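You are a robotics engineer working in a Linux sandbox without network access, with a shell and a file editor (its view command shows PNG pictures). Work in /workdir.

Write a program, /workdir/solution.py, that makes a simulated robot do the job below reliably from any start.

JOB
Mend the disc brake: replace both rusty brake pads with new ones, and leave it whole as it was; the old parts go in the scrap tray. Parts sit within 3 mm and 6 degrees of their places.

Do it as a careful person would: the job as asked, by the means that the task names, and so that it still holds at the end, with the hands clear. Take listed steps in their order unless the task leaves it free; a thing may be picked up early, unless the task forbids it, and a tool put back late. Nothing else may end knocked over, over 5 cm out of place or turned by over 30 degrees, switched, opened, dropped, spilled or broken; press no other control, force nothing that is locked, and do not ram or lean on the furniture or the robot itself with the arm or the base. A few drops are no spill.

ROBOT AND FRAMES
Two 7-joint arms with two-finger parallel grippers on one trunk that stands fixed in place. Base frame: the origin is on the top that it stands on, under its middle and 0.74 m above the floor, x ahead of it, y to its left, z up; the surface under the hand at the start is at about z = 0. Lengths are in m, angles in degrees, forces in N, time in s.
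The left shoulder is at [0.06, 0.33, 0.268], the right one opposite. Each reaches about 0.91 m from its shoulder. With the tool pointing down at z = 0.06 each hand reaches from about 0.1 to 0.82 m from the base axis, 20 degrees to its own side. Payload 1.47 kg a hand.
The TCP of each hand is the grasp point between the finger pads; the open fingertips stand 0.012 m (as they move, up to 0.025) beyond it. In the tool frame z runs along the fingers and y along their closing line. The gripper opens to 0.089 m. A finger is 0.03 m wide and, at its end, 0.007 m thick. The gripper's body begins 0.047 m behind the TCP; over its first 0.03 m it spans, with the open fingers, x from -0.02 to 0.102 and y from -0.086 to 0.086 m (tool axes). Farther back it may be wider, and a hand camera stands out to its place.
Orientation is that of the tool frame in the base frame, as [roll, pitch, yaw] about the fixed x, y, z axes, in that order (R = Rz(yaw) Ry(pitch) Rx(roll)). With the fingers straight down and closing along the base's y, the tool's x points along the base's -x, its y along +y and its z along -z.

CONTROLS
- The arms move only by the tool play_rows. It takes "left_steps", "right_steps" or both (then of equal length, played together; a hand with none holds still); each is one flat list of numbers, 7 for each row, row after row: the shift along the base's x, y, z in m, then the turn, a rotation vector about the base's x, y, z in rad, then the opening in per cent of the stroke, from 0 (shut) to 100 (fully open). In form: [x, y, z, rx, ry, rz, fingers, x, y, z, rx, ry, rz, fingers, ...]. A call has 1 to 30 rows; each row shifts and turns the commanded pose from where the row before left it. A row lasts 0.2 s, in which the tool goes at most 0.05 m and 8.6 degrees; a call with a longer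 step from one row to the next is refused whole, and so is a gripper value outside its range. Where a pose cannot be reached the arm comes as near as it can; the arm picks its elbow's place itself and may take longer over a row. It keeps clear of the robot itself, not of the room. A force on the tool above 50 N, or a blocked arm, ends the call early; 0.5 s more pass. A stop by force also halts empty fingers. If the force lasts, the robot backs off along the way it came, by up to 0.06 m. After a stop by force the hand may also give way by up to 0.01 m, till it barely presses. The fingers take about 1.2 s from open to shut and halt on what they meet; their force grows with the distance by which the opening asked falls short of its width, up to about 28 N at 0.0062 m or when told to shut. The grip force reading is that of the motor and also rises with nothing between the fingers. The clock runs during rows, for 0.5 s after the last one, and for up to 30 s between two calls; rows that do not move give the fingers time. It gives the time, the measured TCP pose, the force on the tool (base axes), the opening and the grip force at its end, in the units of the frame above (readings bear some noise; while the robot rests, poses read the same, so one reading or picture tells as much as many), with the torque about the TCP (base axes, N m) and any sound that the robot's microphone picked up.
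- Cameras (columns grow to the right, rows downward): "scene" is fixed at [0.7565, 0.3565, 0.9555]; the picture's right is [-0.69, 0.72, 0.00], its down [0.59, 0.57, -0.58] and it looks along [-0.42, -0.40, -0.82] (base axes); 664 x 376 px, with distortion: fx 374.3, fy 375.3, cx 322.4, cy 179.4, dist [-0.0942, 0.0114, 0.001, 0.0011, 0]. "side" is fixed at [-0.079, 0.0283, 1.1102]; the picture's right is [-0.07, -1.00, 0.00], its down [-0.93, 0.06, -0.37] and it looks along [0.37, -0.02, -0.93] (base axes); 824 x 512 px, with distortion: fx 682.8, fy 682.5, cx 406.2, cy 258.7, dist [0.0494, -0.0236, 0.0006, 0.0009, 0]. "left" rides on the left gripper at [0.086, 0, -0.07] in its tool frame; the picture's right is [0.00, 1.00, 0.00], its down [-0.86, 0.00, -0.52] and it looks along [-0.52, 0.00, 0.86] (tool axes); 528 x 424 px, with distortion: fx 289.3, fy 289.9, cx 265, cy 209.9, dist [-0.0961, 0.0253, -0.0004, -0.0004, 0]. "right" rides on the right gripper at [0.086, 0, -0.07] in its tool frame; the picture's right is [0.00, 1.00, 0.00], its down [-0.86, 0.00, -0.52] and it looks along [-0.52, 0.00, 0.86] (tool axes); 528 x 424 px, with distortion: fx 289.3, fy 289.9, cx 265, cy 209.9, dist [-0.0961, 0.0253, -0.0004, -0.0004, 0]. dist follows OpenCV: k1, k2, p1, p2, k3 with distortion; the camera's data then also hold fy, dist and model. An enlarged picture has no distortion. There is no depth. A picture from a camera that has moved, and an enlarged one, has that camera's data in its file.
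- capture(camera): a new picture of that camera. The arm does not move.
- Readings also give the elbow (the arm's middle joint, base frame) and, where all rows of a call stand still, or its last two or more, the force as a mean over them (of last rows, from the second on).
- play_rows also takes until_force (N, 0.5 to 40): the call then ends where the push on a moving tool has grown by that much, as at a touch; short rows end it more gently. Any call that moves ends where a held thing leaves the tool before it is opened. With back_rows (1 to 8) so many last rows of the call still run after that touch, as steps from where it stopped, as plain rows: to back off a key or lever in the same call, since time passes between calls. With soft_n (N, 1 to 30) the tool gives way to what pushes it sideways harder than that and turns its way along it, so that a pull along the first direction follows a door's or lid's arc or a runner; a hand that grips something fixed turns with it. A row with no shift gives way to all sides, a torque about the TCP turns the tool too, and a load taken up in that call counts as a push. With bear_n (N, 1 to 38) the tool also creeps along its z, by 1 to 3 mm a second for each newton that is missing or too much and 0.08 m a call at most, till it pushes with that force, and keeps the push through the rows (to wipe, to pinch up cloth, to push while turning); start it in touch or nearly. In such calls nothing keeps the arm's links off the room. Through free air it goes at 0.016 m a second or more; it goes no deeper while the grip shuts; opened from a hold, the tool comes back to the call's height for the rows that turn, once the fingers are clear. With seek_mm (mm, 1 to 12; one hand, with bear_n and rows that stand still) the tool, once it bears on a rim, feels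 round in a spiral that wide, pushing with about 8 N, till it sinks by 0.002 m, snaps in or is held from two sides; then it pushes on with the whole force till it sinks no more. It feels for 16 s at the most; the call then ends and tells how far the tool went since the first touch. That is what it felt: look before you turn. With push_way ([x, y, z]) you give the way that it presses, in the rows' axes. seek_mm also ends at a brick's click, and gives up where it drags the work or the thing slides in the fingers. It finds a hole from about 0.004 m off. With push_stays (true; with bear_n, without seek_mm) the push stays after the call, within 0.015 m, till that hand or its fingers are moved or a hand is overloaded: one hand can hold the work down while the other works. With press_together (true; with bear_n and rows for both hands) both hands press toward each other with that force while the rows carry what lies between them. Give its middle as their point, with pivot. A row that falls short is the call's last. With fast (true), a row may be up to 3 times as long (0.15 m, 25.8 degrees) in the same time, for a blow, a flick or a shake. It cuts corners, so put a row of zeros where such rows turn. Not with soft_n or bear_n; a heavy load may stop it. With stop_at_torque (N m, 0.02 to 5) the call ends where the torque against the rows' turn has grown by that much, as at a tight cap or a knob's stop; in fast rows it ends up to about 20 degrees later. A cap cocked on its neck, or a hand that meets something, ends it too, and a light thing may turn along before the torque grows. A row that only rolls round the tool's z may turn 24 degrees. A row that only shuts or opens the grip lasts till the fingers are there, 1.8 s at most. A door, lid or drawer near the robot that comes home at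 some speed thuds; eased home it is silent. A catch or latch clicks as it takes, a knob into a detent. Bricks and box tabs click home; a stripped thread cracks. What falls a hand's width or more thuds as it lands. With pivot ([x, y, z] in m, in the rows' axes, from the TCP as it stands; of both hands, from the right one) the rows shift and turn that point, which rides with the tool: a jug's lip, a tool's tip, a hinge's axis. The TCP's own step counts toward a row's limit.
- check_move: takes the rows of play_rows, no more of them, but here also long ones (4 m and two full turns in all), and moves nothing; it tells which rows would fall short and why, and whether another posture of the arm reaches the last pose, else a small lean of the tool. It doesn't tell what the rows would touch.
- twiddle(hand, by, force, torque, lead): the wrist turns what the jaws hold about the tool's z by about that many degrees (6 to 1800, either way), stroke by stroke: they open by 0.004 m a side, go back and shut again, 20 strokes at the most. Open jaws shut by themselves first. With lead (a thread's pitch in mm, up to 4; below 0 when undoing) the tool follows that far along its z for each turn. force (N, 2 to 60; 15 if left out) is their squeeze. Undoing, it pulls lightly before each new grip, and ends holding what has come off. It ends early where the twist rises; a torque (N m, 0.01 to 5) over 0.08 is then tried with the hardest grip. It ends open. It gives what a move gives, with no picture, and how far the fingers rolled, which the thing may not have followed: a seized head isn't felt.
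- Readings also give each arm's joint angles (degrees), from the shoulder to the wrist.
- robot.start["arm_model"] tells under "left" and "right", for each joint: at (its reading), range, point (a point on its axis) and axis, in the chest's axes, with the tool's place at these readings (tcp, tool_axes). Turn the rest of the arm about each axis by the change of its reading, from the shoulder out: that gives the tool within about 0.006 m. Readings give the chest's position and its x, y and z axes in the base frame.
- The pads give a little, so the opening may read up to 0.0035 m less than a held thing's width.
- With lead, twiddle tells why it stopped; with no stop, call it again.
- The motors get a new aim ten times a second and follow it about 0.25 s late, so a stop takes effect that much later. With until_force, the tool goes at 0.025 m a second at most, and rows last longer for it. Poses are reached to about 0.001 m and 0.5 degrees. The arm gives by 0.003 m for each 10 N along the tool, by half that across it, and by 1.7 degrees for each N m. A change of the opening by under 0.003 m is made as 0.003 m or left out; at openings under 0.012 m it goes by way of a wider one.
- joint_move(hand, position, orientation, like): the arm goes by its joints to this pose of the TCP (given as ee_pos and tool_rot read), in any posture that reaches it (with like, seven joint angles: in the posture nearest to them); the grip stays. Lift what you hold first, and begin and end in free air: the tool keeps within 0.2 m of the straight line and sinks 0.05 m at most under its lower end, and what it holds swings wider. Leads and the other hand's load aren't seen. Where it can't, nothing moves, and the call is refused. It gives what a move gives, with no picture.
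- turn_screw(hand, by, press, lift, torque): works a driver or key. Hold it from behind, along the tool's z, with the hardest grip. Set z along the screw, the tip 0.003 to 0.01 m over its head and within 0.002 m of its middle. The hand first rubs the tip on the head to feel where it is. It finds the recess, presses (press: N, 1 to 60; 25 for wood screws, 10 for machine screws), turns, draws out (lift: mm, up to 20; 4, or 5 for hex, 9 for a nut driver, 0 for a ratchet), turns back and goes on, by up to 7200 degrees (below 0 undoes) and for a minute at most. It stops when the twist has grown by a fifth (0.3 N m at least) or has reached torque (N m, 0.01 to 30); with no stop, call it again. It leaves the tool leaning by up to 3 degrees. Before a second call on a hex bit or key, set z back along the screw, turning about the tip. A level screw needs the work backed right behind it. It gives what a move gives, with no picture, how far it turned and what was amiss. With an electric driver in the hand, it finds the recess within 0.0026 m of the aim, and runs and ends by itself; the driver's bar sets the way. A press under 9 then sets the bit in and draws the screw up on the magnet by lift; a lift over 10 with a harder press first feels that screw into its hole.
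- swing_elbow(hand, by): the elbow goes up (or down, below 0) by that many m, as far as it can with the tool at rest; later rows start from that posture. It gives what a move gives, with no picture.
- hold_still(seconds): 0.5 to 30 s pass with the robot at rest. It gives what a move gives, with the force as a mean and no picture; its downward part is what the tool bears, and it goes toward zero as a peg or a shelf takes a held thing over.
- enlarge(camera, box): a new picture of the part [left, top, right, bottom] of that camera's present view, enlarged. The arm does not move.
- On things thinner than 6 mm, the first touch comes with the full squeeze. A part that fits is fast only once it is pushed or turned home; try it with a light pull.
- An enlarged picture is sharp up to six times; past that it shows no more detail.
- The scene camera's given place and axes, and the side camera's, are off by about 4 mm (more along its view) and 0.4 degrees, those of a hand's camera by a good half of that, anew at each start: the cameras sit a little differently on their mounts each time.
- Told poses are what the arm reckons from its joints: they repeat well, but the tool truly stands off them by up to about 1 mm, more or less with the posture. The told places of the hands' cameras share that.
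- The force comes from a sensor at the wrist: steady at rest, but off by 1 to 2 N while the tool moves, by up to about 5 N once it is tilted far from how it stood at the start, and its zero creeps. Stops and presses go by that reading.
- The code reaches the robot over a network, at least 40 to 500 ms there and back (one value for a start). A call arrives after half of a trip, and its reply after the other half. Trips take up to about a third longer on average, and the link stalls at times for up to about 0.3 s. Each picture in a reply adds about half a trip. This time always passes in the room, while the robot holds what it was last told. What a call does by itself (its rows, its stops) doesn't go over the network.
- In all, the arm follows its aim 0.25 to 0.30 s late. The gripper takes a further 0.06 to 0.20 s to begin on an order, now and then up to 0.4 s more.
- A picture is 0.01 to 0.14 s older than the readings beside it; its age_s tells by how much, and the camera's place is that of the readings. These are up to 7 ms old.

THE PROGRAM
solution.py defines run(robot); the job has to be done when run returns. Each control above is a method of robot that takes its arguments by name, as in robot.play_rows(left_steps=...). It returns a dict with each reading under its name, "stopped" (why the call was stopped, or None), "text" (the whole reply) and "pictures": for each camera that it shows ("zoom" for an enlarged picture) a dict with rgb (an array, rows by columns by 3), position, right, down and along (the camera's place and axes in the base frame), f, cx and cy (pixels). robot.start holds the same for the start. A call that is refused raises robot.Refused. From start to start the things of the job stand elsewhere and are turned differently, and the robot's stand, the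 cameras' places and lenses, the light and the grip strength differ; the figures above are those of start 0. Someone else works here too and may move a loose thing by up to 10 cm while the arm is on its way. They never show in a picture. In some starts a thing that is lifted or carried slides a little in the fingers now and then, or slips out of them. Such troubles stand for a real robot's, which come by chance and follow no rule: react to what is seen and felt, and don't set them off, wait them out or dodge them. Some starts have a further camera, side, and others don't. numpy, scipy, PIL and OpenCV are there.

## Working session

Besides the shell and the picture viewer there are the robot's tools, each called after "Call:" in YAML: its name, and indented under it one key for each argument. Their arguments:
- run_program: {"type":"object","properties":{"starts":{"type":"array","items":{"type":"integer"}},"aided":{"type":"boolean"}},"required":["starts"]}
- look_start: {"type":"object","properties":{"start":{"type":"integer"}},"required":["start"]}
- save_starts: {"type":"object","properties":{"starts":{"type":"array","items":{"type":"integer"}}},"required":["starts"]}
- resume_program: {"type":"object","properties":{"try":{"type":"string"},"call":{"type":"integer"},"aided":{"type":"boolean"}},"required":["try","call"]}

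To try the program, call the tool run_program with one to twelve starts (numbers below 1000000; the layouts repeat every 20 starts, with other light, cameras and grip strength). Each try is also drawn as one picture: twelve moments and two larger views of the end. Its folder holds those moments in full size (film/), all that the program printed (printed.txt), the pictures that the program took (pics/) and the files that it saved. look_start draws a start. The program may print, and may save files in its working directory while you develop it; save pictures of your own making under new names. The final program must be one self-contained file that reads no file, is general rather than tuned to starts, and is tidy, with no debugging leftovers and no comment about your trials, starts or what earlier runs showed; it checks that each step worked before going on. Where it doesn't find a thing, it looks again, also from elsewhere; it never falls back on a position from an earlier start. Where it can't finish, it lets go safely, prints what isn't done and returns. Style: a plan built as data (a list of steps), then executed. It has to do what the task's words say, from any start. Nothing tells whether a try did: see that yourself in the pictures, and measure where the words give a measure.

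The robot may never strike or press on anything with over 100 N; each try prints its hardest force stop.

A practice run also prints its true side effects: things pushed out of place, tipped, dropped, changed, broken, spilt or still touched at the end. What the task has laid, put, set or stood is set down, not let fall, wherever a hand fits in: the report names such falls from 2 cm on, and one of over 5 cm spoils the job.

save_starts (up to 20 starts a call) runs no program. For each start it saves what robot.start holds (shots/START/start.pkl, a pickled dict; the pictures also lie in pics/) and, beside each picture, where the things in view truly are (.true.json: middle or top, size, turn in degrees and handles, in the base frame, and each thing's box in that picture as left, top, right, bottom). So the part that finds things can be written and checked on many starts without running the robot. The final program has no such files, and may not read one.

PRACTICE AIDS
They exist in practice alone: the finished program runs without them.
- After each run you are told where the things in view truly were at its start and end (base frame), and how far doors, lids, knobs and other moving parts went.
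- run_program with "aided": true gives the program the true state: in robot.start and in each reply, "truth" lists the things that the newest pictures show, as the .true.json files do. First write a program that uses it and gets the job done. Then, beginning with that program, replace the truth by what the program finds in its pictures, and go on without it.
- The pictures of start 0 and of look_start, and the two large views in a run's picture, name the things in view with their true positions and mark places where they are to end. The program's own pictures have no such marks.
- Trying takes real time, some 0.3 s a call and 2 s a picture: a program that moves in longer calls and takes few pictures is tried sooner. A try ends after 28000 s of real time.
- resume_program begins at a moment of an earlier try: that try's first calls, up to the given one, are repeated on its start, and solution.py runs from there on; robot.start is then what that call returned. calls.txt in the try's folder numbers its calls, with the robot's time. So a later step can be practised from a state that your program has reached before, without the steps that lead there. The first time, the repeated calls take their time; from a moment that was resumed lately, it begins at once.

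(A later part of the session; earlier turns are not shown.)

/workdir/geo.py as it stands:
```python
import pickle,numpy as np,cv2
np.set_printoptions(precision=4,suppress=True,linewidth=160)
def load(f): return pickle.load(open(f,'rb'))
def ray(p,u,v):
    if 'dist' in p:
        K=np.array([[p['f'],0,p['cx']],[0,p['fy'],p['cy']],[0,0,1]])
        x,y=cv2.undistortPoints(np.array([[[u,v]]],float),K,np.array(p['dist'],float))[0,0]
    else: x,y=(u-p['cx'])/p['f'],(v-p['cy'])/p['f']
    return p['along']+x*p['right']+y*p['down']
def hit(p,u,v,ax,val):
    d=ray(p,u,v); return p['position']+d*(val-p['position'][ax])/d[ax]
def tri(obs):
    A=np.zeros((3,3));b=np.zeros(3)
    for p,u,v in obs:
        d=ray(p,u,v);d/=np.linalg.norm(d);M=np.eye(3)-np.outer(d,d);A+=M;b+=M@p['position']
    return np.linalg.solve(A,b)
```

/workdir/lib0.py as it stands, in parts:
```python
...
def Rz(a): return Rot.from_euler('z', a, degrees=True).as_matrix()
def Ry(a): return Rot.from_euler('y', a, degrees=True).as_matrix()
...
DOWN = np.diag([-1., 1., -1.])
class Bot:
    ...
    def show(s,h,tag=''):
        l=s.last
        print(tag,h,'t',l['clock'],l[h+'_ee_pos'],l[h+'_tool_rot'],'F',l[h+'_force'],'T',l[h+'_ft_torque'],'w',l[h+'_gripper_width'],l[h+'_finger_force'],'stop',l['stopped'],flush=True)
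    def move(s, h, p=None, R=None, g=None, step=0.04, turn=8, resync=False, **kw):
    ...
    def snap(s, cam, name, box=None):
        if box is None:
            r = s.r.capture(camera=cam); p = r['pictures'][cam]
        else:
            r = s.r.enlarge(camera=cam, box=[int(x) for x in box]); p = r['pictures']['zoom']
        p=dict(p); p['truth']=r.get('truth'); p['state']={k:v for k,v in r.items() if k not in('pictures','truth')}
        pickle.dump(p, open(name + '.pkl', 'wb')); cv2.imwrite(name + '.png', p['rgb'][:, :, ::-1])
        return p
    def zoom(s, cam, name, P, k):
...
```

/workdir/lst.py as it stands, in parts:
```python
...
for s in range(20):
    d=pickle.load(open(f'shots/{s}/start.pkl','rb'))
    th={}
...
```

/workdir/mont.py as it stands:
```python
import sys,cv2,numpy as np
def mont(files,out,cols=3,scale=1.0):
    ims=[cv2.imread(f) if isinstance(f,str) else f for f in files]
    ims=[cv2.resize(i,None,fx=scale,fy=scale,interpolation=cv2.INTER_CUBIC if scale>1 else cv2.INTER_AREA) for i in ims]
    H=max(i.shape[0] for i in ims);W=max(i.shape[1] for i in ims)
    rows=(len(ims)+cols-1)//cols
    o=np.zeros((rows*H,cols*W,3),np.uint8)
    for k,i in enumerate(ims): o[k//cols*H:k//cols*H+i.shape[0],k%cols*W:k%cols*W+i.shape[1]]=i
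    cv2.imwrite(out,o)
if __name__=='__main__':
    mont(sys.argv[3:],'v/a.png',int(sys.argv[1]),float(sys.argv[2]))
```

Call:
resume_program:
  try: "006_start0"
  call: 166
  aided: true

```text
start 0: the program ran to its end; ended at 347 s after 78 calls; force stops 1, the hardest at 60 N; side effects: none; picture: runs/007_start0/film.png
truly, at the start (base frame, m): new brake pad middle [0.278, 0.202, 0.067], turned -108.0 degrees; new brake pad middle [0.341, 0.181, 0.067], turned 72.0 degrees; retaining pin middle [0.378, -0.047, 0.15], turned -90.0 degrees; retaining pin middle [0.378, -0.103, 0.15], turned -90.0 degrees; rusty brake pad middle [0.372, -0.075, 0.153], turned -90.0 degrees; rusty brake pad middle [0.408, -0.075, 0.153], turned 90.0 degrees; scrap tray inside top [0.436, -0.372, 0.004], turned -95.0 degrees; pin dish middle [0.27, -0.34, 0.006], turned -90.0 degrees; scrap tray middle [0.436, -0.372, 0.023], turned -95.0 degrees; leaflet middle [0.61, 0.217, 0.133], turned -74.0 degrees
truly, at the end (base frame, m): new brake pad middle [0.278, 0.202, 0.067], turned -108.0 degrees; new brake pad middle [0.372, -0.075, 0.153], turned -90.0 degrees; retaining pin middle [0.302, 0.059, 0.006], turned -174.0 degrees; retaining pin middle [0.375, -0.103, 0.15], turned -90.0 degrees; rusty brake pad middle [0.437, -0.352, 0.012], turned 175.0 degrees; rusty brake pad middle [0.436, -0.363, 0.026], turned -5.0 degrees; scrap tray inside top [0.436, -0.372, 0.004], turned -95.0 degrees; pad holder middle [0.303, 0.193, 0.014], turned -108.0 degrees; leaflet middle [0.61, 0.217, 0.133], turned -74.0 degrees; pin dish middle [0.265, -0.34, 0.006], turned -90.0 degrees; scrap tray middle [0.436, -0.372, 0.023], turned -95.0 degrees
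 'centre': [0.289, -0.046, 0.144], 'yaw': -90.0, 'tilt': 90, 'foot_top_z': [0.135, 0.154]}
     {'name': 'retaining pin', 'centre': [0.375, -0.103, 0.15], 'yaw': -90.0, 'tilt': 91, 'foot_top_z': [0.141, 0.159]}
     {'name': 'pin dish', 'centre': [0.265, -0.34, 0.006], 'yaw': -90.0, 'tilt': 0, 'foot_top_z': [0.0, 0.012]}
in right t 325.0 [0.2491, -0.0454, 0.1684] [179.9, 0.4, 180.0] F [-0.2, 0.2, -0.5] T [0.0, 0.06, 0.02] w 0.0131 27.7 stop stopped in row 5 (right hand): the force on the tool changed by as much as was asked; the commanded pose now lies on the row's line, as far along as the tool got
in -0.024 right t 327.0 [0.2654, -0.0463, 0.1687] [-180.0, 0.2, -179.9] F [0.2, 0.1, -0.1] T [-0.02, 0.03, 0.0] w 0.0 22.6 stop stopped in row 8 (right hand): the held thing left the tool; the commanded pose is now the measured one
in -0.02 right t 332.4 [0.3107, -0.0466, 0.1684] [179.9, 0.2, -179.9] F [0.0, 0.0, 0.1] T [0.0, -0.01, -0.01] w 0.0 22.5 stop None
in -0.016 right t 333.6 [0.3139, -0.0461, 0.1686] [179.9, 0.2, -179.9] F [0.3, 0.3, -0.3] T [-0.04, 0.03, 0.0] w 0.0 22.7 stop None
in -0.012 right t 334.8 [0.3185, -0.0459, 0.1687] [179.9, 0.2, -179.9] F [0.1, -0.2, 0.0] T [0.05, 0.02, 0.0] w 0.0 22.2 stop None
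in -0.008 right t 336.0 [0.3227, -0.0458, 0.1681] [-180.0, 0.2, -179.9] F [0.2, -0.1, 0.0] T [0.03, 0.02, 0.0] w 0.0 22.2 stop None
in -0.004 right t 337.2 [0.3264, -0.0462, 0.1685] [179.9, 0.2, -179.9] F [0.3, -0.1, -0.3] T [0.01, 0.03, 0.0] w 0.0 22.3 stop None
in -0.002 right t 338.3 [0.3285, -0.0463, 0.1682] [179.9, 0.2, -179.9] F [0.0, 0.0, 0.0] T [0.0, 0.0, 0.0] w 0.0 22.5 stop None
in 0 right t 339.3 [0.3302, -0.0463, 0.1688] [179.9, 0.2, -179.9] F [0.0, 0.0, -0.2] T [0.01, -0.01, 0.0] w 0.0 22.5 stop None
in 0.002 right t 340.3 [0.3321, -0.0464, 0.1687] [179.9, 0.2, -179.9] F [0.3, 0.0, -0.4] T [0.0, 0.04, -0.01] w 0.0 22.1 stop None
in 0.004 right t 341.3 [0.3342, -0.0466, 0.1687] [179.9, 0.2, -179.9] F [0.0, -0.1, -0.3] T [0.02, 0.0, -0.01] w 0.0 22.5 stop None
open right t 343.5 [0.3308, -0.0463, 0.1689] [179.9, 0.2, -179.9] F [0.2, -0.1, -0.2] T [0.02, 0.04, -0.01] w 0.0268 0.1 stop None
     {'name': 'retaining pin', 'centre': [0.302, 0.059, 0.006], 'yaw': -174.0, 'tilt': 87, 'foot_top_z': [-0.006, 0.017]}
     {'name': 'retaining pin', 'centre': [0.375, -0.103, 0.15], 'yaw': -90.0, 'tilt': 91, 'foot_top_z': [0.141, 0.159]}
     {'name': 'pin dish', 'centre': [0.265, -0.34, 0.006], 'yaw': -90.0, 'tilt': 0, 'foot_top_z': [0.0, 0.012]}
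```

```bash
cd /workdir; D=$(ls -d runs/007*); cut -c1-175 $D/printed.txt | head -36
```

```text
at right t 236.7 [0.2533, -0.3069, 0.0298] [180.0, -3.0, 90.0] F [0.1, 0.0, 0.0] T [0.02, 0.02, -0.01] w 0.0264 0.0 stop None
grip right t 238.1 [0.2535, -0.307, 0.0299] [179.9, -3.0, 90.0] F [0.4, 0.1, 0.0] T [-0.01, 0.02, -0.01] w 0.0137 27.7 stop None
hover right t 244.5 [0.2445, -0.1039, 0.1674] [-180.0, 0.0, -179.9] F [-0.1, 0.2, -0.7] T [-0.03, -0.01, 0.0] w 0.0137 27.7 stop None
     {'name': 'retaining pin', 'centre': [0.294, -0.351, 0.01], 'yaw': 172.0, 'tilt': 87, 'foot_top_z': [-0.002, 0.022]}
     {'name': 'retaining pin', 'centre': [0.29, -0.104, 0.15], 'yaw': -90.0, 'tilt': 90, 'foot_top_z': [0.141, 0.158]}
     {'name': 'pin dish', 'centre': [0.271, -0.34, 0.006], 'yaw': -90.0, 'tilt': 0, 'foot_top_z': [0.0, 0.012]}
try 0.003 0 right t 249.9 [0.2944, -0.1017, 0.1673] [-179.8, -0.2, 179.7] F [1.4, -0.6, -0.5] T [0.0, 0.03, -0.07] w 0.0137 28.7 stop stopped in row 15 (right hand): the force
try 0.002 0 right t 255.9 [0.2902, -0.1018, 0.1682] [-179.9, -0.1, 179.6] F [3.7, -3.0, -1.2] T [0.0, -0.04, -0.18] w 0.0137 27.6 stop stopped in row 14 (right hand): the forc
try -0.002 0 right t 262.0 [0.2942, -0.1035, 0.1679] [179.7, 0.3, -179.5] F [2.4, -0.6, -1.5] T [0.04, 0.02, -0.04] w 0.0137 28.3 stop stopped in row 16 (right hand): the forc
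try 0 0.003 right t 268.0 [0.2884, -0.1031, 0.17] [-180.0, 0.1, -179.8] F [3.7, 0.7, -5.5] T [0.04, -0.02, 0.04] w 0.0137 27.8 stop stopped in row 13 (right hand): the force o
try 0 0.002 right t 273.8 [0.2897, -0.1035, 0.17] [-180.0, 0.2, -179.8] F [6.9, 1.8, -6.7] T [0.03, 0.04, 0.09] w 0.0137 28.1 stop stopped in row 14 (right hand): the force on
try 0 -0.002 right t 277.9 [0.252, -0.1028, 0.1669] [-179.9, -0.4, -179.9] F [-0.4, 0.1, -0.5] T [0.02, 0.01, 0.0] w 0.0137 27.9 stop stopped in row 5 (right hand): the force 
try 0.001 0.001 right t 283.2 [0.2942, -0.1017, 0.169] [-180.0, 0.3, 179.5] F [2.7, -0.1, -1.7] T [0.02, 0.05, 0.0] w 0.0137 28.6 stop stopped in row 15 (right hand): the forc
in right t 289.6 [0.2944, -0.1029, 0.1682] [-179.9, -0.3, -179.7] F [2.1, -0.5, -0.9] T [0.0, 0.0, -0.05] w 0.0137 28.3 stop stopped in row 15 (right hand): the force on the t
in -0.024 right t 291.6 [0.3028, -0.1024, 0.1678] [-179.8, -0.3, -180.0] F [-8.5, -1.1, -0.5] T [-0.03, 0.19, -0.11] w 0.0137 27.8 stop None
in -0.02 right t 292.8 [0.3072, -0.1028, 0.1683] [180.0, -0.4, -179.8] F [-8.5, -0.1, -0.1] T [-0.02, 0.15, -0.03] w 0.0137 28.0 stop None
in -0.016 right t 294.0 [0.3107, -0.1031, 0.1681] [-180.0, -0.3, -179.8] F [-8.7, -0.2, 0.4] T [0.03, 0.11, -0.01] w 0.0137 28.2 stop None
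in -0.012 right t 295.2 [0.3144, -0.1028, 0.1681] [-180.0, -0.4, -179.8] F [-8.5, -0.8, 0.2] T [0.0, 0.15, -0.05] w 0.0137 28.4 stop None
in -0.008 right t 296.4 [0.3182, -0.1028, 0.168] [-179.9, -0.4, -179.9] F [-8.5, -0.9, -0.4] T [-0.02, 0.17, -0.07] w 0.0137 28.7 stop None
in -0.004 right t 297.6 [0.322, -0.1029, 0.1679] [-180.0, -0.4, -179.8] F [-8.7, -1.3, 0.7] T [0.03, 0.16, -0.07] w 0.0137 27.7 stop None
in -0.002 right t 298.6 [0.3231, -0.1027, 0.168] [-180.0, -0.4, -179.8] F [-9.2, -0.6, 0.4] T [-0.03, 0.13, -0.06] w 0.0137 27.9 stop None
in 0 right t 299.6 [0.3253, -0.1028, 0.1679] [-180.0, -0.5, -179.8] F [-8.7, -0.6, 0.2] T [-0.02, 0.19, -0.03] w 0.0137 28.5 stop None
in 0.002 right t 300.6 [0.3278, -0.1027, 0.1682] [-179.9, -0.5, 180.0] F [-8.5, -1.7, 0.5] T [-0.03, 0.2, -0.1] w 0.0137 28.1 stop None
in 0.004 right t 301.6 [0.3294, -0.1029, 0.168] [180.0, -0.5, -179.8] F [-8.6, -0.6, 0.0] T [-0.02, 0.22, -0.05] w 0.0137 28.1 stop None
open right t 303.7 [0.3306, -0.1029, 0.1689] [179.9, 0.3, -179.9] F [0.0, 0.2, -0.4] T [-0.03, -0.01, 0.0] w 0.0264 0.0 stop None
     {'name': 'retaining pin', 'centre': [0.294, -0.351, 0.01], 'yaw': 172.0, 'tilt': 87, 'foot_top_z': [-0.002, 0.022]}
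     {'name': 'retaining pin', 'centre': [0.375, -0.103, 0.15], 'yaw': -90.0, 'tilt': 91, 'foot_top_z': [0.141, 0.159]}
     {'name': 'pin dish', 'centre': [0.271, -0.34, 0.006], 'yaw': -90.0, 'tilt': 0, 'foot_top_z': [0.0, 0.012]}
at right t 313.7 [0.3037, -0.3058, 0.0349] [178.9, -2.9, 81.8] F [4.6, 0.5, 14.0] T [-0.25, -0.2, 0.02] w 0.0279 2.7 stop None
grip right t 314.9 [0.3004, -0.3058, 0.0369] [179.3, -2.3, 82.0] F [-7.3, -2.3, 26.2] T [-0.34, -0.02, 0.07] w 0.0137 28.0 stop None
hover right t 321.5 [0.2411, -0.0456, 0.1683] [179.9, 0.3, 179.9] F [-0.1, 0.0, -0.7] T [0.01, 0.0, 0.0] w 0.0131 27.8 stop None
     {'name': 'retaining pin', 'centre': [0.289, -0.046, 0.144], 'yaw': -90.0, 'tilt': 90, 'foot_top_z': [0.135, 0.154]}
     {'name': 'retaining pin', 'centre': [0.375, -0.103, 0.15], 'yaw': -90.0, 'tilt': 91, 'foot_top_z': [0.141, 0.159]}
     {'name': 'pin dish', 'centre': [0.265, -0.34, 0.006], 'yaw': -90.0, 'tilt': 0, 'foot_top_z': [0.0, 0.012]}
in right t 325.0 [0.2491, -0.0454, 0.1684] [179.9, 0.4, 180.0] F [-0.2, 0.2, -0.5] T [0.0, 0.06, 0.02] w 0.0131 27.7 stop stopped in row 5 (right hand): the force on the tool 
in -0.024 right t 327.0 [0.2654, -0.0463, 0.1687] [-180.0, 0.2, -179.9] F [0.2, 0.1, -0.1] T [-0.02, 0.03, 0.0] w 0.0 22.6 stop stopped in row 8 (right hand): the held thing l
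```

```bash
cd /workdir; python3 - <<'E'
from geo import *
from mont import mont
ims=[]
for s,h in((2,'right'),(5,'left')):
    p=load(f'shots/{s}/start.pkl')['pictures'][h]
    im=p['rgb'][230:424,20:200,::-1].astype(np.float32)/255
    im=(im**0.55*255).astype(np.uint8)
    im=cv2.resize(im,None,fx=4,fy=4,interpolation=cv2.INTER_CUBIC)
    for x in range(0,180,20): cv2.putText(im,str(x+20),(x*4,12),0,0.4,(0,0,255)); cv2.line(im,(x*4+2,14),(x*4+2,24),(0,0,255))
    for y in range(10,194,20): cv2.putText(im,str(y+230),(0,y*4),0,0.4,(0,0,255)); cv2.line(im,(0,y*4+2),(14,y*4+2),(0,0,255))
    ims.append(im)
mont(ims,'v/a.png',2)
E
```

```text
(no output)
```

View /workdir/v/a.png

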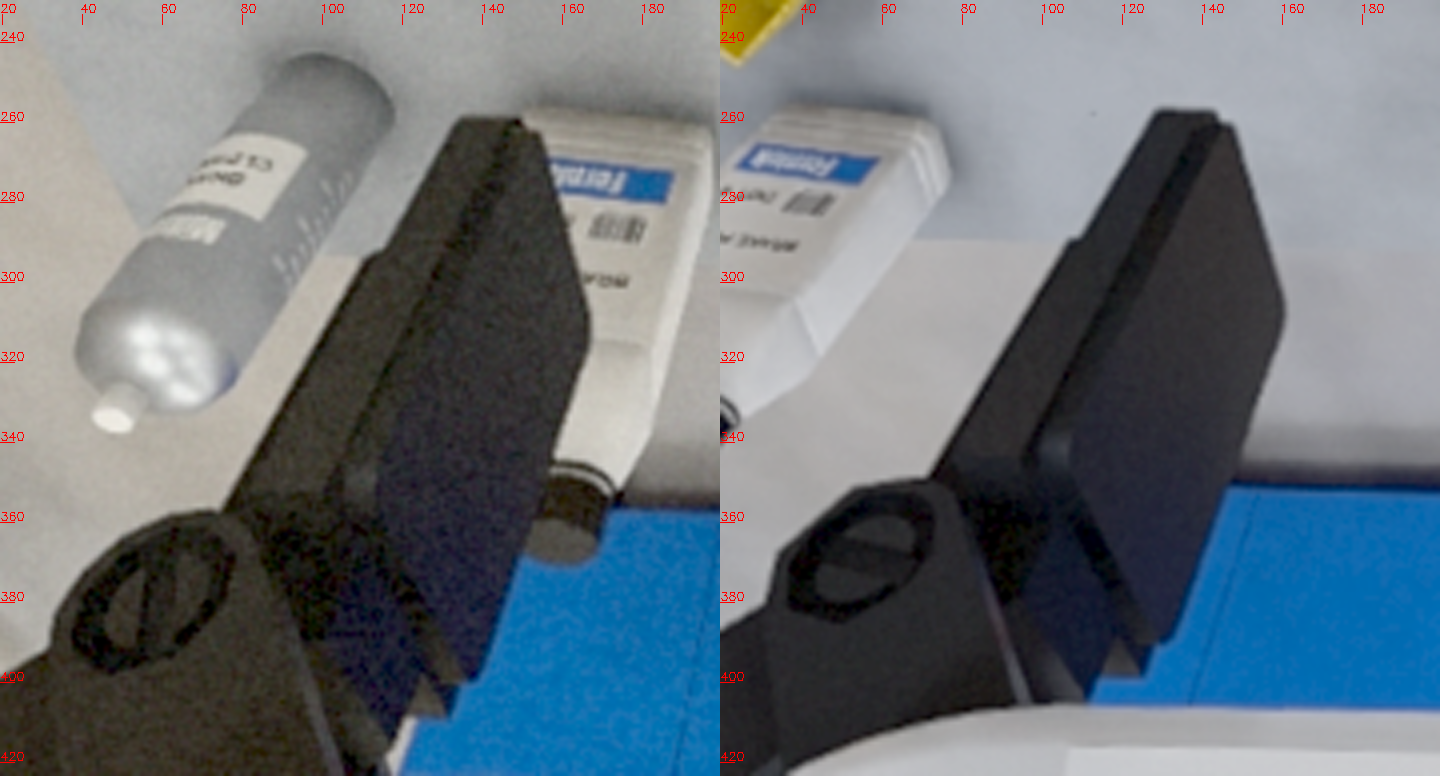

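```bash
cd /workdir; cat lib0.py > solution.py; cat >> solution.py <<'E'

def run(robot):
    b = Bot(robot)
    known={}
    def note(tr):
        for t in tr or []: known.setdefault(t['name'],{})[tuple(t.get('centre',t.get('top')))]=t
    note(robot.start['truth'])
    S=Ry(20)@DOWN
    b.move('left',[0.32,0.32,0.40],S,g=100); b.move('right',[0.32,-0.22,0.40],S,g=100)
    note(b.snap('left','surveyL')['truth']); note(b.snap('right','surveyR')['truth'])
    B=np.mean(list(known['rusty brake pad']),0)*[1,1,0]
    K=np.mean(list(known['new brake pad']),0)*[1,1,0]
    yaw=[t['yaw'] for t in known['new brake pad'].values() if t['yaw']<0][0]+90
    b.move('right',B+[-0.015,0,0.27],Ry(-15)@DOWN); b.snap('right','calR1'); b.zoom('right','calR',B+[-0.02,0,0.15],1.5)
    D=np.array(list(known['pin dish'])[0])*[1,1,0]
    b.move('right',D+[0,-0.07,0.26],Rz(-90)@Ry(10)@DOWN); b.snap('right','dish')
    T=np.array(list(known['scrap tray inside'])[0])*[1,1,0]
    b.move('right',T+[0,-0.05,0.28],Rz(-90)@Ry(20)@DOWN); b.snap('right','tray')
    b.move('right',[0.32,-0.32,0.40],S); b.show('right')
    b.move('left',B+[-0.015,0,0.29],Ry(-20)@DOWN); b.show('left'); b.snap('left','calL1'); b.zoom('left','calL',B+[-0.02,0,0.15],1.5)
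    b.move('left',[0.32,0.25,0.33],DOWN)
    if K[0]<0.30:
        b.move('left',[0.32,0.25,0.33],Rz(90)@DOWN); yaw+=180
    R=Rz(yaw)@Ry(-15)@DOWN
    b.move('left',K+[0,0,0.33],R);b.move('left',K+[0,0,0.21],R); b.show('left'); b.zoom('left','rack',K+[0,0,0.07],1.5)
E
```

```text
(no output)
```

Call:
run_program:
  starts: [0,1,2,3,4,5,6,7,8,9]
  aided: true

```text
start 0: the program ran to its end; ended at 24 s after 19 calls; force stops 0; side effects: none; picture: runs/008_start0/film.png
truly, at the start (base frame, m): new brake pad middle [0.278, 0.202, 0.067], turned -108.0 degrees; new brake pad middle [0.341, 0.181, 0.067], turned 72.0 degrees; retaining pin middle [0.378, -0.047, 0.15], turned -90.0 degrees; retaining pin middle [0.378, -0.103, 0.15], turned -90.0 degrees; rusty brake pad middle [0.372, -0.075, 0.153], turned -90.0 degrees; rusty brake pad middle [0.408, -0.075, 0.153], turned 90.0 degrees; scrap tray inside top [0.436, -0.372, 0.004], turned -95.0 degrees; pin dish middle [0.27, -0.34, 0.006], turned -90.0 degrees; scrap tray middle [0.436, -0.372, 0.023], turned -95.0 degrees; leaflet middle [0.61, 0.217, 0.133], turned -74.0 degrees
truly, at the end (base frame, m): new brake pad middle [0.278, 0.202, 0.067], turned -108.0 degrees; new brake pad middle [0.341, 0.181, 0.067], turned 72.0 degrees; retaining pin middle [0.378, -0.047, 0.15], turned -90.0 degrees; retaining pin middle [0.378, -0.103, 0.15], turned -90.0 degrees; rusty brake pad middle [0.372, -0.075, 0.153], turned -90.0 degrees; rusty brake pad middle [0.408, -0.075, 0.153], turned 90.0 degrees; scrap tray inside top [0.436, -0.372, 0.004], turned -95.0 degrees; pad holder middle [0.303, 0.193, 0.014], turned -108.0 degrees; leaflet middle [0.61, 0.217, 0.133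], turned -74.0 degrees; pin dish middle [0.27, -0.34, 0.006], turned -90.0 degrees; scrap tray middle [0.436, -0.372, 0.023], turned -95.0 degrees
 right t 14.6 [0.3201, -0.3199, 0.4004] [179.8, -19.6, -179.9] F [-0.6, -0.2, 0.2] T [0.03, -0.1, -0.01] w 0.0887 0.1 stop None
 left t 18.2 [0.3755, -0.0741, 0.2903] [179.9, 20.1, 179.8] F [-0.2, -0.2, -0.3] T [0.03, -0.04, 0.01] w 0.0887 0.1 stop None
 left t 24.3 [0.3097, 0.1913, 0.2092] [180.0, 15.0, 162.0] F [-0.1, 0.2, -0.4] T [-0.03, -0.02, -0.01] w 0.0887 0.1 stop None

start 1: the program ran to its end; ended at 34 s after 20 calls; force stops 0; side effects: none; picture: runs/008_start1/film.png
truly, at the start (base frame, m): new brake pad middle [0.194, 0.218, 0.067], turned -54.0 degrees; new brake pad middle [0.248, 0.256, 0.067], turned 126.0 degrees; retaining pin middle [0.378, 0.103, 0.15], turned -90.0 degrees; retaining pin middle [0.378, 0.047, 0.15], turned -90.0 degrees; rusty brake pad middle [0.372, 0.075, 0.153], turned -90.0 degrees; rusty brake pad middle [0.408, 0.075, 0.153], turned 90.0 degrees; scrap tray inside top [0.496, -0.245, 0.004], turned -107.0 degrees; pad holder middle [0.215, 0.233, 0.014], turned -54.0 degrees; leaflet middle [0.677, 0.425, 0.133], turned -89.0 degrees; pin dish middle [0.27, -0.19, 0.006], turned -90.0 degrees
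truly, at the end (base frame, m): new brake pad middle [0.194, 0.218, 0.067], turned -54.0 degrees; new brake pad middle [0.248, 0.256, 0.067], turned 126.0 degrees; retaining pin middle [0.378, 0.103, 0.15], turned -90.0 degrees; retaining pin middle [0.378, 0.047, 0.15], turned -90.0 degrees; rusty brake pad middle [0.372, 0.075, 0.153], turned -90.0 degrees; rusty brake pad middle [0.408, 0.075, 0.153], turned 90.0 degrees; scrap tray inside top [0.496, -0.245, 0.004], turned -107.0 degrees; pad holder middle [0.215, 0.233, 0.014], turned -54.0 degrees; pin dish middle [0.27, -0.19, 0.006], turned -90.0 degrees; scrap tray middle [0.496, -0.245, 0.023], turned -107.0 degrees
 right t 18.4 [0.3201, -0.3202, 0.4011] [-180.0, -19.8, -179.8] F [0.0, 0.2, -0.3] T [-0.03, 0.02, 0.0] w 0.0888 0.1 stop None
 left t 20.7 [0.3752, 0.0753, 0.2894] [179.8, 19.6, 179.9] F [0.2, 0.5, 0.1] T [-0.08, 0.05, -0.02] w 0.0888 0.1 stop None
 left t 32.9 [0.2213, 0.2374, 0.2099] [179.9, 15.1, 35.9] F [0.5, -0.2, 0.0] T [0.02, 0.07, -0.02] w 0.0888 0.0 stop None

start 2: the program ran to its end; ended at 23 s after 19 calls; force stops 0; side effects: none; picture: runs/008_start2/film.png
truly, at the start (base frame, m): new brake pad middle [0.329, 0.284, 0.067], turned -77.0 degrees; new brake pad middle [0.393, 0.299, 0.067], turned 103.0 degrees; retaining pin middle [0.378, 0.053, 0.15], turned -90.0 degrees; retaining pin middle [0.378, -0.003, 0.15], turned -90.0 degrees; rusty brake pad middle [0.372, 0.025, 0.153], turned -90.0 degrees; rusty brake pad middle [0.408, 0.025, 0.153], turned 90.0 degrees; scrap tray inside top [0.48, -0.287, 0.004], turned -94.0 degrees; pad holder middle [0.354, 0.29, 0.014], turned -77.0 degrees; pin dish middle [0.27, -0.24, 0.006], turned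 -90.0 degrees; scrap tray middle [0.48, -0.287, 0.023], turned -94.0 degrees
truly, at the end (base frame, m): new brake pad middle [0.329, 0.284, 0.067], turned -77.0 degrees; new brake pad middle [0.393, 0.299, 0.067], turned 103.0 degrees; retaining pin middle [0.378, 0.053, 0.15], turned -90.0 degrees; retaining pin middle [0.378, -0.003, 0.15], turned -90.0 degrees; rusty brake pad middle [0.372, 0.025, 0.153], turned -90.0 degrees; rusty brake pad middle [0.408, 0.025, 0.153], turned 90.0 degrees; scrap tray inside top [0.48, -0.287, 0.004], turned -94.0 degrees; pad holder middle [0.354, 0.29, 0.014], turned -77.0 degrees; leaflet middle [0.593, 0.42, 0.133], turned -88.0 degrees; pin dish middle [0.27, -0.24, 0.006], turned -90.0 degrees; scrap tray middle [0.48, -0.287, 0.023], turned -94.0 degrees
 right t 14.7 [0.3213, -0.3201, 0.4005] [-179.9, -19.7, -180.0] F [0.1, 0.0, -0.3] T [0.0, 0.02, -0.01] w 0.0888 0.1 stop None
 left t 17.0 [0.3746, 0.0246, 0.2897] [-179.9, 19.8, -179.8] F [-0.1, -0.4, -0.4] T [0.04, -0.06, 0.01] w 0.0888 0.1 stop None
 left t 22.2 [0.3612, 0.2916, 0.21] [179.9, 15.0, -167.0] F [-0.1, -0.3, -0.1] T [0.05, -0.03, 0.01] w 0.0888 0.0 stop None

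start 3: the program ran to its end; ended at 28 s after 20 calls; force stops 0; side effects: none; picture: runs/008_start3/film.png
truly, at the start (base frame, m): new brake pad middle [0.239, 0.283, 0.067], turned -97.0 degrees; new brake pad middle [0.305, 0.275, 0.067], turned 83.0 degrees; retaining pin middle [0.328, 0.053, 0.15], turned -90.0 degrees; retaining pin middle [0.328, -0.003, 0.15], turned -90.0 degrees; rusty brake pad middle [0.322, 0.025, 0.153], turned -90.0 degrees; rusty brake pad middle [0.358, 0.025, 0.153], turned 90.0 degrees; scrap tray inside top [0.418, -0.277, 0.004], turned -104.0 degrees; scrap tray middle [0.418, -0.277, 0.023], turned -104.0 degrees; pad holder middle [0.265, 0.28, 0.014], turned -97.0 degrees; pin dish middle [0.22, -0.24, 0.006], turned -90.0 degrees; leaflet middle [0.532, 0.385, 0.133], turned -69.0 degrees; brake fluid bottle middle [0.66, -0.295, 0.109], turned -98.0 degrees
truly, at the end (base frame, m): new brake pad middle [0.239, 0.283, 0.067], turned -97.0 degrees; new brake pad middle [0.305, 0.275, 0.067], turned 83.0 degrees; retaining pin middle [0.328, 0.053, 0.15], turned -90.0 degrees; retaining pin middle [0.328, -0.003, 0.15], turned -90.0 degrees; rusty brake pad middle [0.322, 0.025, 0.153], turned -90.0 degrees; rusty brake pad middle [0.358, 0.025, 0.153], turned 90.0 degrees; scrap tray inside top [0.418, -0.277, 0.004], turned -104.0 degrees; pad holder middle [0.265, 0.28, 0.014], turned -97.0 degrees; leaflet middle [0.532, 0.385, 0.133], turned -69.0 degrees; scrap tray middle [0.418, -0.277, 0.023], turned -104.0 degrees; pin dish middle [0.22, -0.24, 0.006], turned -90.0 degrees
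 right t 15.0 [0.3204, -0.3195, 0.4004] [-179.9, -19.9, -179.8] F [-0.7, 0.1, 0.0] T [-0.01, -0.08, 0.02] w 0.0888 0.0 stop None
 left t 17.3 [0.3244, 0.025, 0.289] [179.9, 20.0, 179.9] F [-0.3, -0.3, 0.0] T [0.03, -0.03, 0.01] w 0.0888 0.2 stop None
 left t 27.5 [0.2708, 0.279, 0.209] [179.9, 15.3, -7.1] F [-0.4, 0.2, 0.1] T [-0.04, -0.06, 0.01] w 0.0888 0.0 stop None

start 4: the program ran to its end; ended at 24 s after 19 calls; force stops 0; side effects: none; picture: runs/008_start4/film.png
truly, at the start (base frame, m): new brake pad middle [0.361, 0.34, 0.067], turned -53.0 degrees; new brake pad middle [0.414, 0.38, 0.067], turned 127.0 degrees; retaining pin middle [0.378, 0.103, 0.15], turned -90.0 degrees; retaining pin middle [0.378, 0.047, 0.15], turned -90.0 degrees; rusty brake pad middle [0.372, 0.075, 0.153], turned -90.0 degrees; rusty brake pad middle [0.408, 0.075, 0.153], turned 90.0 degrees; scrap tray inside top [0.459, -0.257, 0.004], turned -85.0 degrees; brake fluid bottle middle [0.71, -0.245, 0.109], turned -98.0 degrees; pad holder middle [0.382, 0.356, 0.014], turned -53.0 degrees; scrap tray middle [0.459, -0.257, 0.023], turned -85.0 degrees; brake cleaner can middle [0.68, -0.395, 0.097], turned -76.0 degrees; leaflet middle [0.666, 0.417, 0.133], turned -85.0 degrees
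truly, at the end (base frame, m): new brake pad middle [0.361, 0.34, 0.067], turned -53.0 degrees; new brake pad middle [0.414, 0.38, 0.067], turned 127.0 degrees; retaining pin middle [0.378, 0.103, 0.15], turned -90.0 degrees; retaining pin middle [0.378, 0.047, 0.15], turned -90.0 degrees; rusty brake pad middle [0.372, 0.075, 0.153], turned -90.0 degrees; rusty brake pad middle [0.408, 0.075, 0.153], turned 90.0 degrees; scrap tray inside top [0.459, -0.257, 0.004], turned -85.0 degrees; pad holder middle [0.382, 0.356, 0.014], turned -53.0 degrees; leaflet middle [0.666, 0.417, 0.133], turned -85.0 degrees; scrap tray middle [0.459, -0.257, 0.023], turned -85.0 degrees; pin dish middle [0.27, -0.19, 0.006], turned -90.0 degrees
 right t 16.2 [0.3205, -0.3202, 0.4015] [-179.9, -19.9, -179.8] F [0.3, 0.0, -0.2] T [-0.01, 0.04, 0.0] w 0.0887 0.1 stop None
 left t 18.2 [0.3747, 0.0751, 0.2897] [179.8, 20.0, -180.0] F [-0.4, 0.2, 0.7] T [-0.04, -0.05, 0.0] w 0.0887 0.0 stop None
 left t 23.4 [0.3878, 0.3603, 0.2097] [179.9, 14.9, -142.9] F [-0.1, 0.1, 0.1] T [-0.03, -0.02, -0.01] w 0.0887 0.0 stop None

start 5: the program ran to its end; ended at 28 s after 20 calls; force stops 0; side effects: none; picture: runs/008_start5/film.png
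truly, at the start (base frame, m): new brake pad middle [0.201, 0.245, 0.067], turned -80.0 degrees; new brake pad middle [0.266, 0.256, 0.067], turned 100.0 degrees; retaining pin middle [0.378, 0.053, 0.15], turned -90.0 degrees; retaining pin middle [0.378, -0.003, 0.15], turned -90.0 degrees; rusty brake pad middle [0.372, 0.025, 0.153], turned -90.0 degrees; rusty brake pad middle [0.408, 0.025, 0.153], turned 90.0 degrees; scrap tray inside top [0.495, -0.268, 0.004], turned -51.0 degrees; pad holder middle [0.226, 0.249, 0.014], turned -80.0 degrees
truly, at the end (base frame, m): new brake pad middle [0.201, 0.245, 0.067], turned -80.0 degrees; new brake pad middle [0.266, 0.256, 0.067], turned 100.0 degrees; retaining pin middle [0.378, 0.053, 0.15], turned -90.0 degrees; retaining pin middle [0.378, -0.003, 0.15], turned -90.0 degrees; rusty brake pad middle [0.372, 0.025, 0.153], turned -90.0 degrees; rusty brake pad middle [0.408, 0.025, 0.153], turned 90.0 degrees; scrap tray inside top [0.495, -0.268, 0.004], turned -51.0 degrees; pad holder middle [0.226, 0.249, 0.014], turned -80.0 degrees; leaflet middle [0.552, 0.365, 0.133], turned -79.0 degrees; pin dish middle [0.27, -0.24, 0.006], turned -90.0 degrees; scrap tray middle [0.495, -0.268, 0.023], turned -51.0 degrees
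 right t 15.4 [0.3199, -0.321, 0.4007] [180.0, -19.7, 179.9] F [0.3, -0.2, 0.1] T [0.0, 0.02, -0.02] w 0.0887 0.0 stop None
 left t 17.7 [0.3747, 0.0251, 0.2893] [-180.0, 19.7, 179.9] F [0.5, -0.2, 0.0] T [0.02, 0.06, 0.0] w 0.0887 0.0 stop None
 left t 27.9 [0.2317, 0.2502, 0.2089] [179.9, 15.0, 9.7] F [-0.3, 0.1, 0.5] T [-0.01, -0.05, 0.0] w 0.0887 0.1 stop None

start 6: the program ran to its end; ended at 34 s after 20 calls; force stops 0; side effects: none; picture: runs/008_start6/film.png
truly, at the start (base frame, m): new brake pad middle [0.174, 0.239, 0.067], turned -75.0 degrees; new brake pad middle [0.238, 0.256, 0.067], turned 105.0 degrees; retaining pin middle [0.328, 0.003, 0.15], turned -90.0 degrees; retaining pin middle [0.328, -0.053, 0.15], turned -90.0 degrees; rusty brake pad middle [0.322, -0.025, 0.153], turned -90.0 degrees; rusty brake pad middle [0.358, -0.025, 0.153], turned 90.0 degrees; scrap tray inside top [0.438, -0.355, 0.004], turned -74.0 degrees; leaflet middle [0.563, 0.306, 0.133], turned -78.0 degrees; pad holder middle [0.199, 0.246, 0.014], turned -75.0 degrees
truly, at the end (base frame, m): new brake pad middle [0.174, 0.239, 0.067], turned -75.0 degrees; new brake pad middle [0.238, 0.256, 0.067], turned 105.0 degrees; retaining pin middle [0.328, 0.003, 0.15], turned -90.0 degrees; retaining pin middle [0.328, -0.053, 0.15], turned -90.0 degrees; rusty brake pad middle [0.322, -0.025, 0.153], turned -90.0 degrees; rusty brake pad middle [0.358, -0.025, 0.153], turned 90.0 degrees; scrap tray inside top [0.438, -0.355, 0.004], turned -74.0 degrees; pad holder middle [0.199, 0.246, 0.014], turned -75.0 degrees; leaflet middle [0.563, 0.306, 0.133], turned -78.0 degrees; scrap tray middle [0.438, -0.355, 0.023], turned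 -74.0 degrees; pin dish middle [0.22, -0.29, 0.006], turned -90.0 degrees
 right t 17.9 [0.3206, -0.3196, 0.3995] [-180.0, -20.3, -180.0] F [0.0, 0.2, 1.1] T [-0.03, -0.05, -0.01] w 0.0888 0.1 stop None
 left t 21.5 [0.3255, -0.0238, 0.2903] [-179.9, 20.0, 179.8] F [-0.3, -0.2, 0.0] T [0.04, -0.04, 0.0] w 0.0888 0.1 stop None
 left t 33.9 [0.2074, 0.2467, 0.2104] [179.8, 15.1, 14.6] F [-0.2, 0.4, 0.3] T [-0.05, -0.02, 0.01] w 0.0888 0.2 stop None

start 7: the program ran to its end; ended at 33 s after 20 calls; force stops 0; side effects: none; picture: runs/008_start7/film.png
truly, at the start (base frame, m): new brake pad middle [0.218, 0.186, 0.067], turned -55.0 degrees; new brake pad middle [0.272, 0.224, 0.067], turned 125.0 degrees; retaining pin middle [0.378, -0.047, 0.15], turned -90.0 degrees; retaining pin middle [0.378, -0.103, 0.15], turned -90.0 degrees; rusty brake pad middle [0.372, -0.075, 0.153], turned -90.0 degrees; rusty brake pad middle [0.408, -0.075, 0.153], turned 90.0 degrees; scrap tray inside top [0.44, -0.349, 0.004], turned -89.0 degrees; leaflet middle [0.568, 0.242, 0.133], turned -78.0 degrees; pad holder middle [0.239, 0.201, 0.014], turned -55.0 degrees
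truly, at the end (base frame, m): new brake pad middle [0.218, 0.186, 0.067], turned -55.0 degrees; new brake pad middle [0.272, 0.224, 0.067], turned 125.0 degrees; retaining pin middle [0.378, -0.047, 0.15], turned -90.0 degrees; retaining pin middle [0.378, -0.103, 0.15], turned -90.0 degrees; rusty brake pad middle [0.372, -0.075, 0.153], turned -90.0 degrees; rusty brake pad middle [0.408, -0.075, 0.153], turned 90.0 degrees; scrap tray inside top [0.44, -0.349, 0.004], turned -89.0 degrees; pad holder middle [0.239, 0.201, 0.014], turned -55.0 degrees; leaflet middle [0.568, 0.242, 0.133], turned -78.0 degrees; pin dish middle [0.27, -0.34, 0.006], turned -90.0 degrees; scrap tray middle [0.44, -0.349, 0.023], turned -89.0 degrees
 right t 16.7 [0.3212, -0.3196, 0.4] [-179.8, -20.0, 179.7] F [-0.4, 0.0, -0.4] T [0.0, -0.03, 0.0] w 0.0888 0.0 stop None
 left t 19.6 [0.375, -0.0755, 0.2909] [-180.0, 20.0, 179.9] F [0.4, -0.2, 0.5] T [-0.03, 0.05, 0.01] w 0.0888 0.1 stop None
 left t 32.9 [0.2449, 0.2054, 0.2097] [-180.0, 15.0, 34.9] F [0.0, 0.1, 0.1] T [0.02, 0.02, 0.01] w 0.0888 0.1 stop None

start 8: the program ran to its end; ended at 27 s after 20 calls; force stops 0; side effects: none; picture: runs/008_start8/film.png
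truly, at the start (base frame, m): new brake pad middle [0.222, 0.266, 0.067], turned -113.0 degrees; new brake pad middle [0.283, 0.24, 0.067], turned 67.0 degrees; retaining pin middle [0.378, 0.053, 0.15], turned -90.0 degrees; retaining pin middle [0.378, -0.003, 0.15], turned -90.0 degrees; rusty brake pad middle [0.372, 0.025, 0.153], turned -90.0 degrees; rusty brake pad middle [0.408, 0.025, 0.153], turned 90.0 degrees; scrap tray inside top [0.421, -0.313, 0.004], turned -83.0 degrees; leaflet middle [0.615, 0.347, 0.133], turned -92.0 degrees; pad holder middle [0.246, 0.255, 0.014], turned -113.0 degrees
truly, at the end (base frame, m): new brake pad middle [0.222, 0.266, 0.067], turned -113.0 degrees; new brake pad middle [0.283, 0.24, 0.067], turned 67.0 degrees; retaining pin middle [0.378, 0.053, 0.15], turned -90.0 degrees; retaining pin middle [0.378, -0.003, 0.15], turned -90.0 degrees; rusty brake pad middle [0.372, 0.025, 0.153], turned -90.0 degrees; rusty brake pad middle [0.408, 0.025, 0.153], turned 90.0 degrees; scrap tray inside top [0.421, -0.313, 0.004], turned -83.0 degrees; pad holder middle [0.246, 0.255, 0.014], turned -113.0 degrees; leaflet middle [0.615, 0.347, 0.133], turned -92.0 degrees; scrap tray middle [0.421, -0.313, 0.023], turned -83.0 degrees; pin dish middle [0.27, -0.24, 0.006], turned -90.0 degrees
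 right t 14.8 [0.3211, -0.32, 0.4015] [-179.8, -19.8, 179.9] F [-0.2, 0.1, -0.1] T [-0.01, -0.04, 0.01] w 0.0888 0.1 stop None
 left t 17.2 [0.3745, 0.0251, 0.2892] [-179.9, 19.6, 180.0] F [0.2, 0.8, 0.1] T [-0.12, 0.04, -0.05] w 0.0888 0.2 stop None
 left t 27.0 [0.2524, 0.2526, 0.2091] [-179.9, 15.1, -23.2] F [-0.2, -0.4, 0.0] T [0.06, -0.03, -0.01] w 0.0888 0.1 stop None

start 9: the program ran to its end; ended at 24 s after 19 calls; force stops 0; side effects: none; picture: runs/008_start9/film.png
truly, at the start (base frame, m): new brake pad middle [0.291, 0.283, 0.067], turned -115.0 degrees; new brake pad middle [0.351, 0.255, 0.067], turned 65.0 degrees; retaining pin middle [0.328, 0.003, 0.15], turned -90.0 degrees; retaining pin middle [0.328, -0.053, 0.15], turned -90.0 degrees; rusty brake pad middle [0.322, -0.025, 0.153], turned -90.0 degrees; rusty brake pad middle [0.358, -0.025, 0.153], turned 90.0 degrees; scrap tray inside top [0.435, -0.313, 0.004], turned -61.0 degrees; pad holder middle [0.315, 0.272, 0.014], turned -115.0 degrees; leaflet middle [0.567, 0.335, 0.133], turned -90.0 degrees; scrap tray middle [0.435, -0.313, 0.023], turned -61.0 degrees
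truly, at the end (base frame, m): new brake pad middle [0.291, 0.283, 0.067], turned -115.0 degrees; new brake pad middle [0.351, 0.255, 0.067], turned 65.0 degrees; retaining pin middle [0.328, 0.003, 0.15], turned -90.0 degrees; retaining pin middle [0.328, -0.053, 0.15], turned -90.0 degrees; rusty brake pad middle [0.322, -0.025, 0.153], turned -90.0 degrees; rusty brake pad middle [0.358, -0.025, 0.153], turned 90.0 degrees; scrap tray inside top [0.435, -0.313, 0.004], turned -61.0 degrees; pad holder middle [0.315, 0.272, 0.014], turned -115.0 degrees; leaflet middle [0.567, 0.335, 0.133], turned -90.0 degrees; scrap tray middle [0.435, -0.313, 0.023], turned -61.0 degrees; pin dish middle [0.22, -0.29, 0.006], turned -90.0 degrees
 right t 15.3 [0.3199, -0.3192, 0.4005] [-179.8, -19.7, -179.9] F [-0.1, 0.3, 0.0] T [-0.04, -0.01, 0.01] w 0.0889 0.0 stop None
 left t 18.2 [0.3246, -0.0255, 0.2898] [-179.8, 19.9, 179.9] F [-1.0, -0.2, 0.7] T [0.04, -0.12, 0.0] w 0.0889 0.0 stop None
 left t 24.0 [0.3206, 0.2689, 0.2101] [-179.9, 15.1, 155.2] F [-0.7, -0.5, 0.5] T [0.1, -0.11, 0.03] w 0.0889 0.1 stop None
```

```bash
cd /workdir; F=""; for s in 1 4 6 9; do for n in surveyL surveyR calR dish rack; do F="$F runs/008_start$s/$n.png"; done; done; python3 mont.py 5 0.66 $F
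```

```text
(no output)
```

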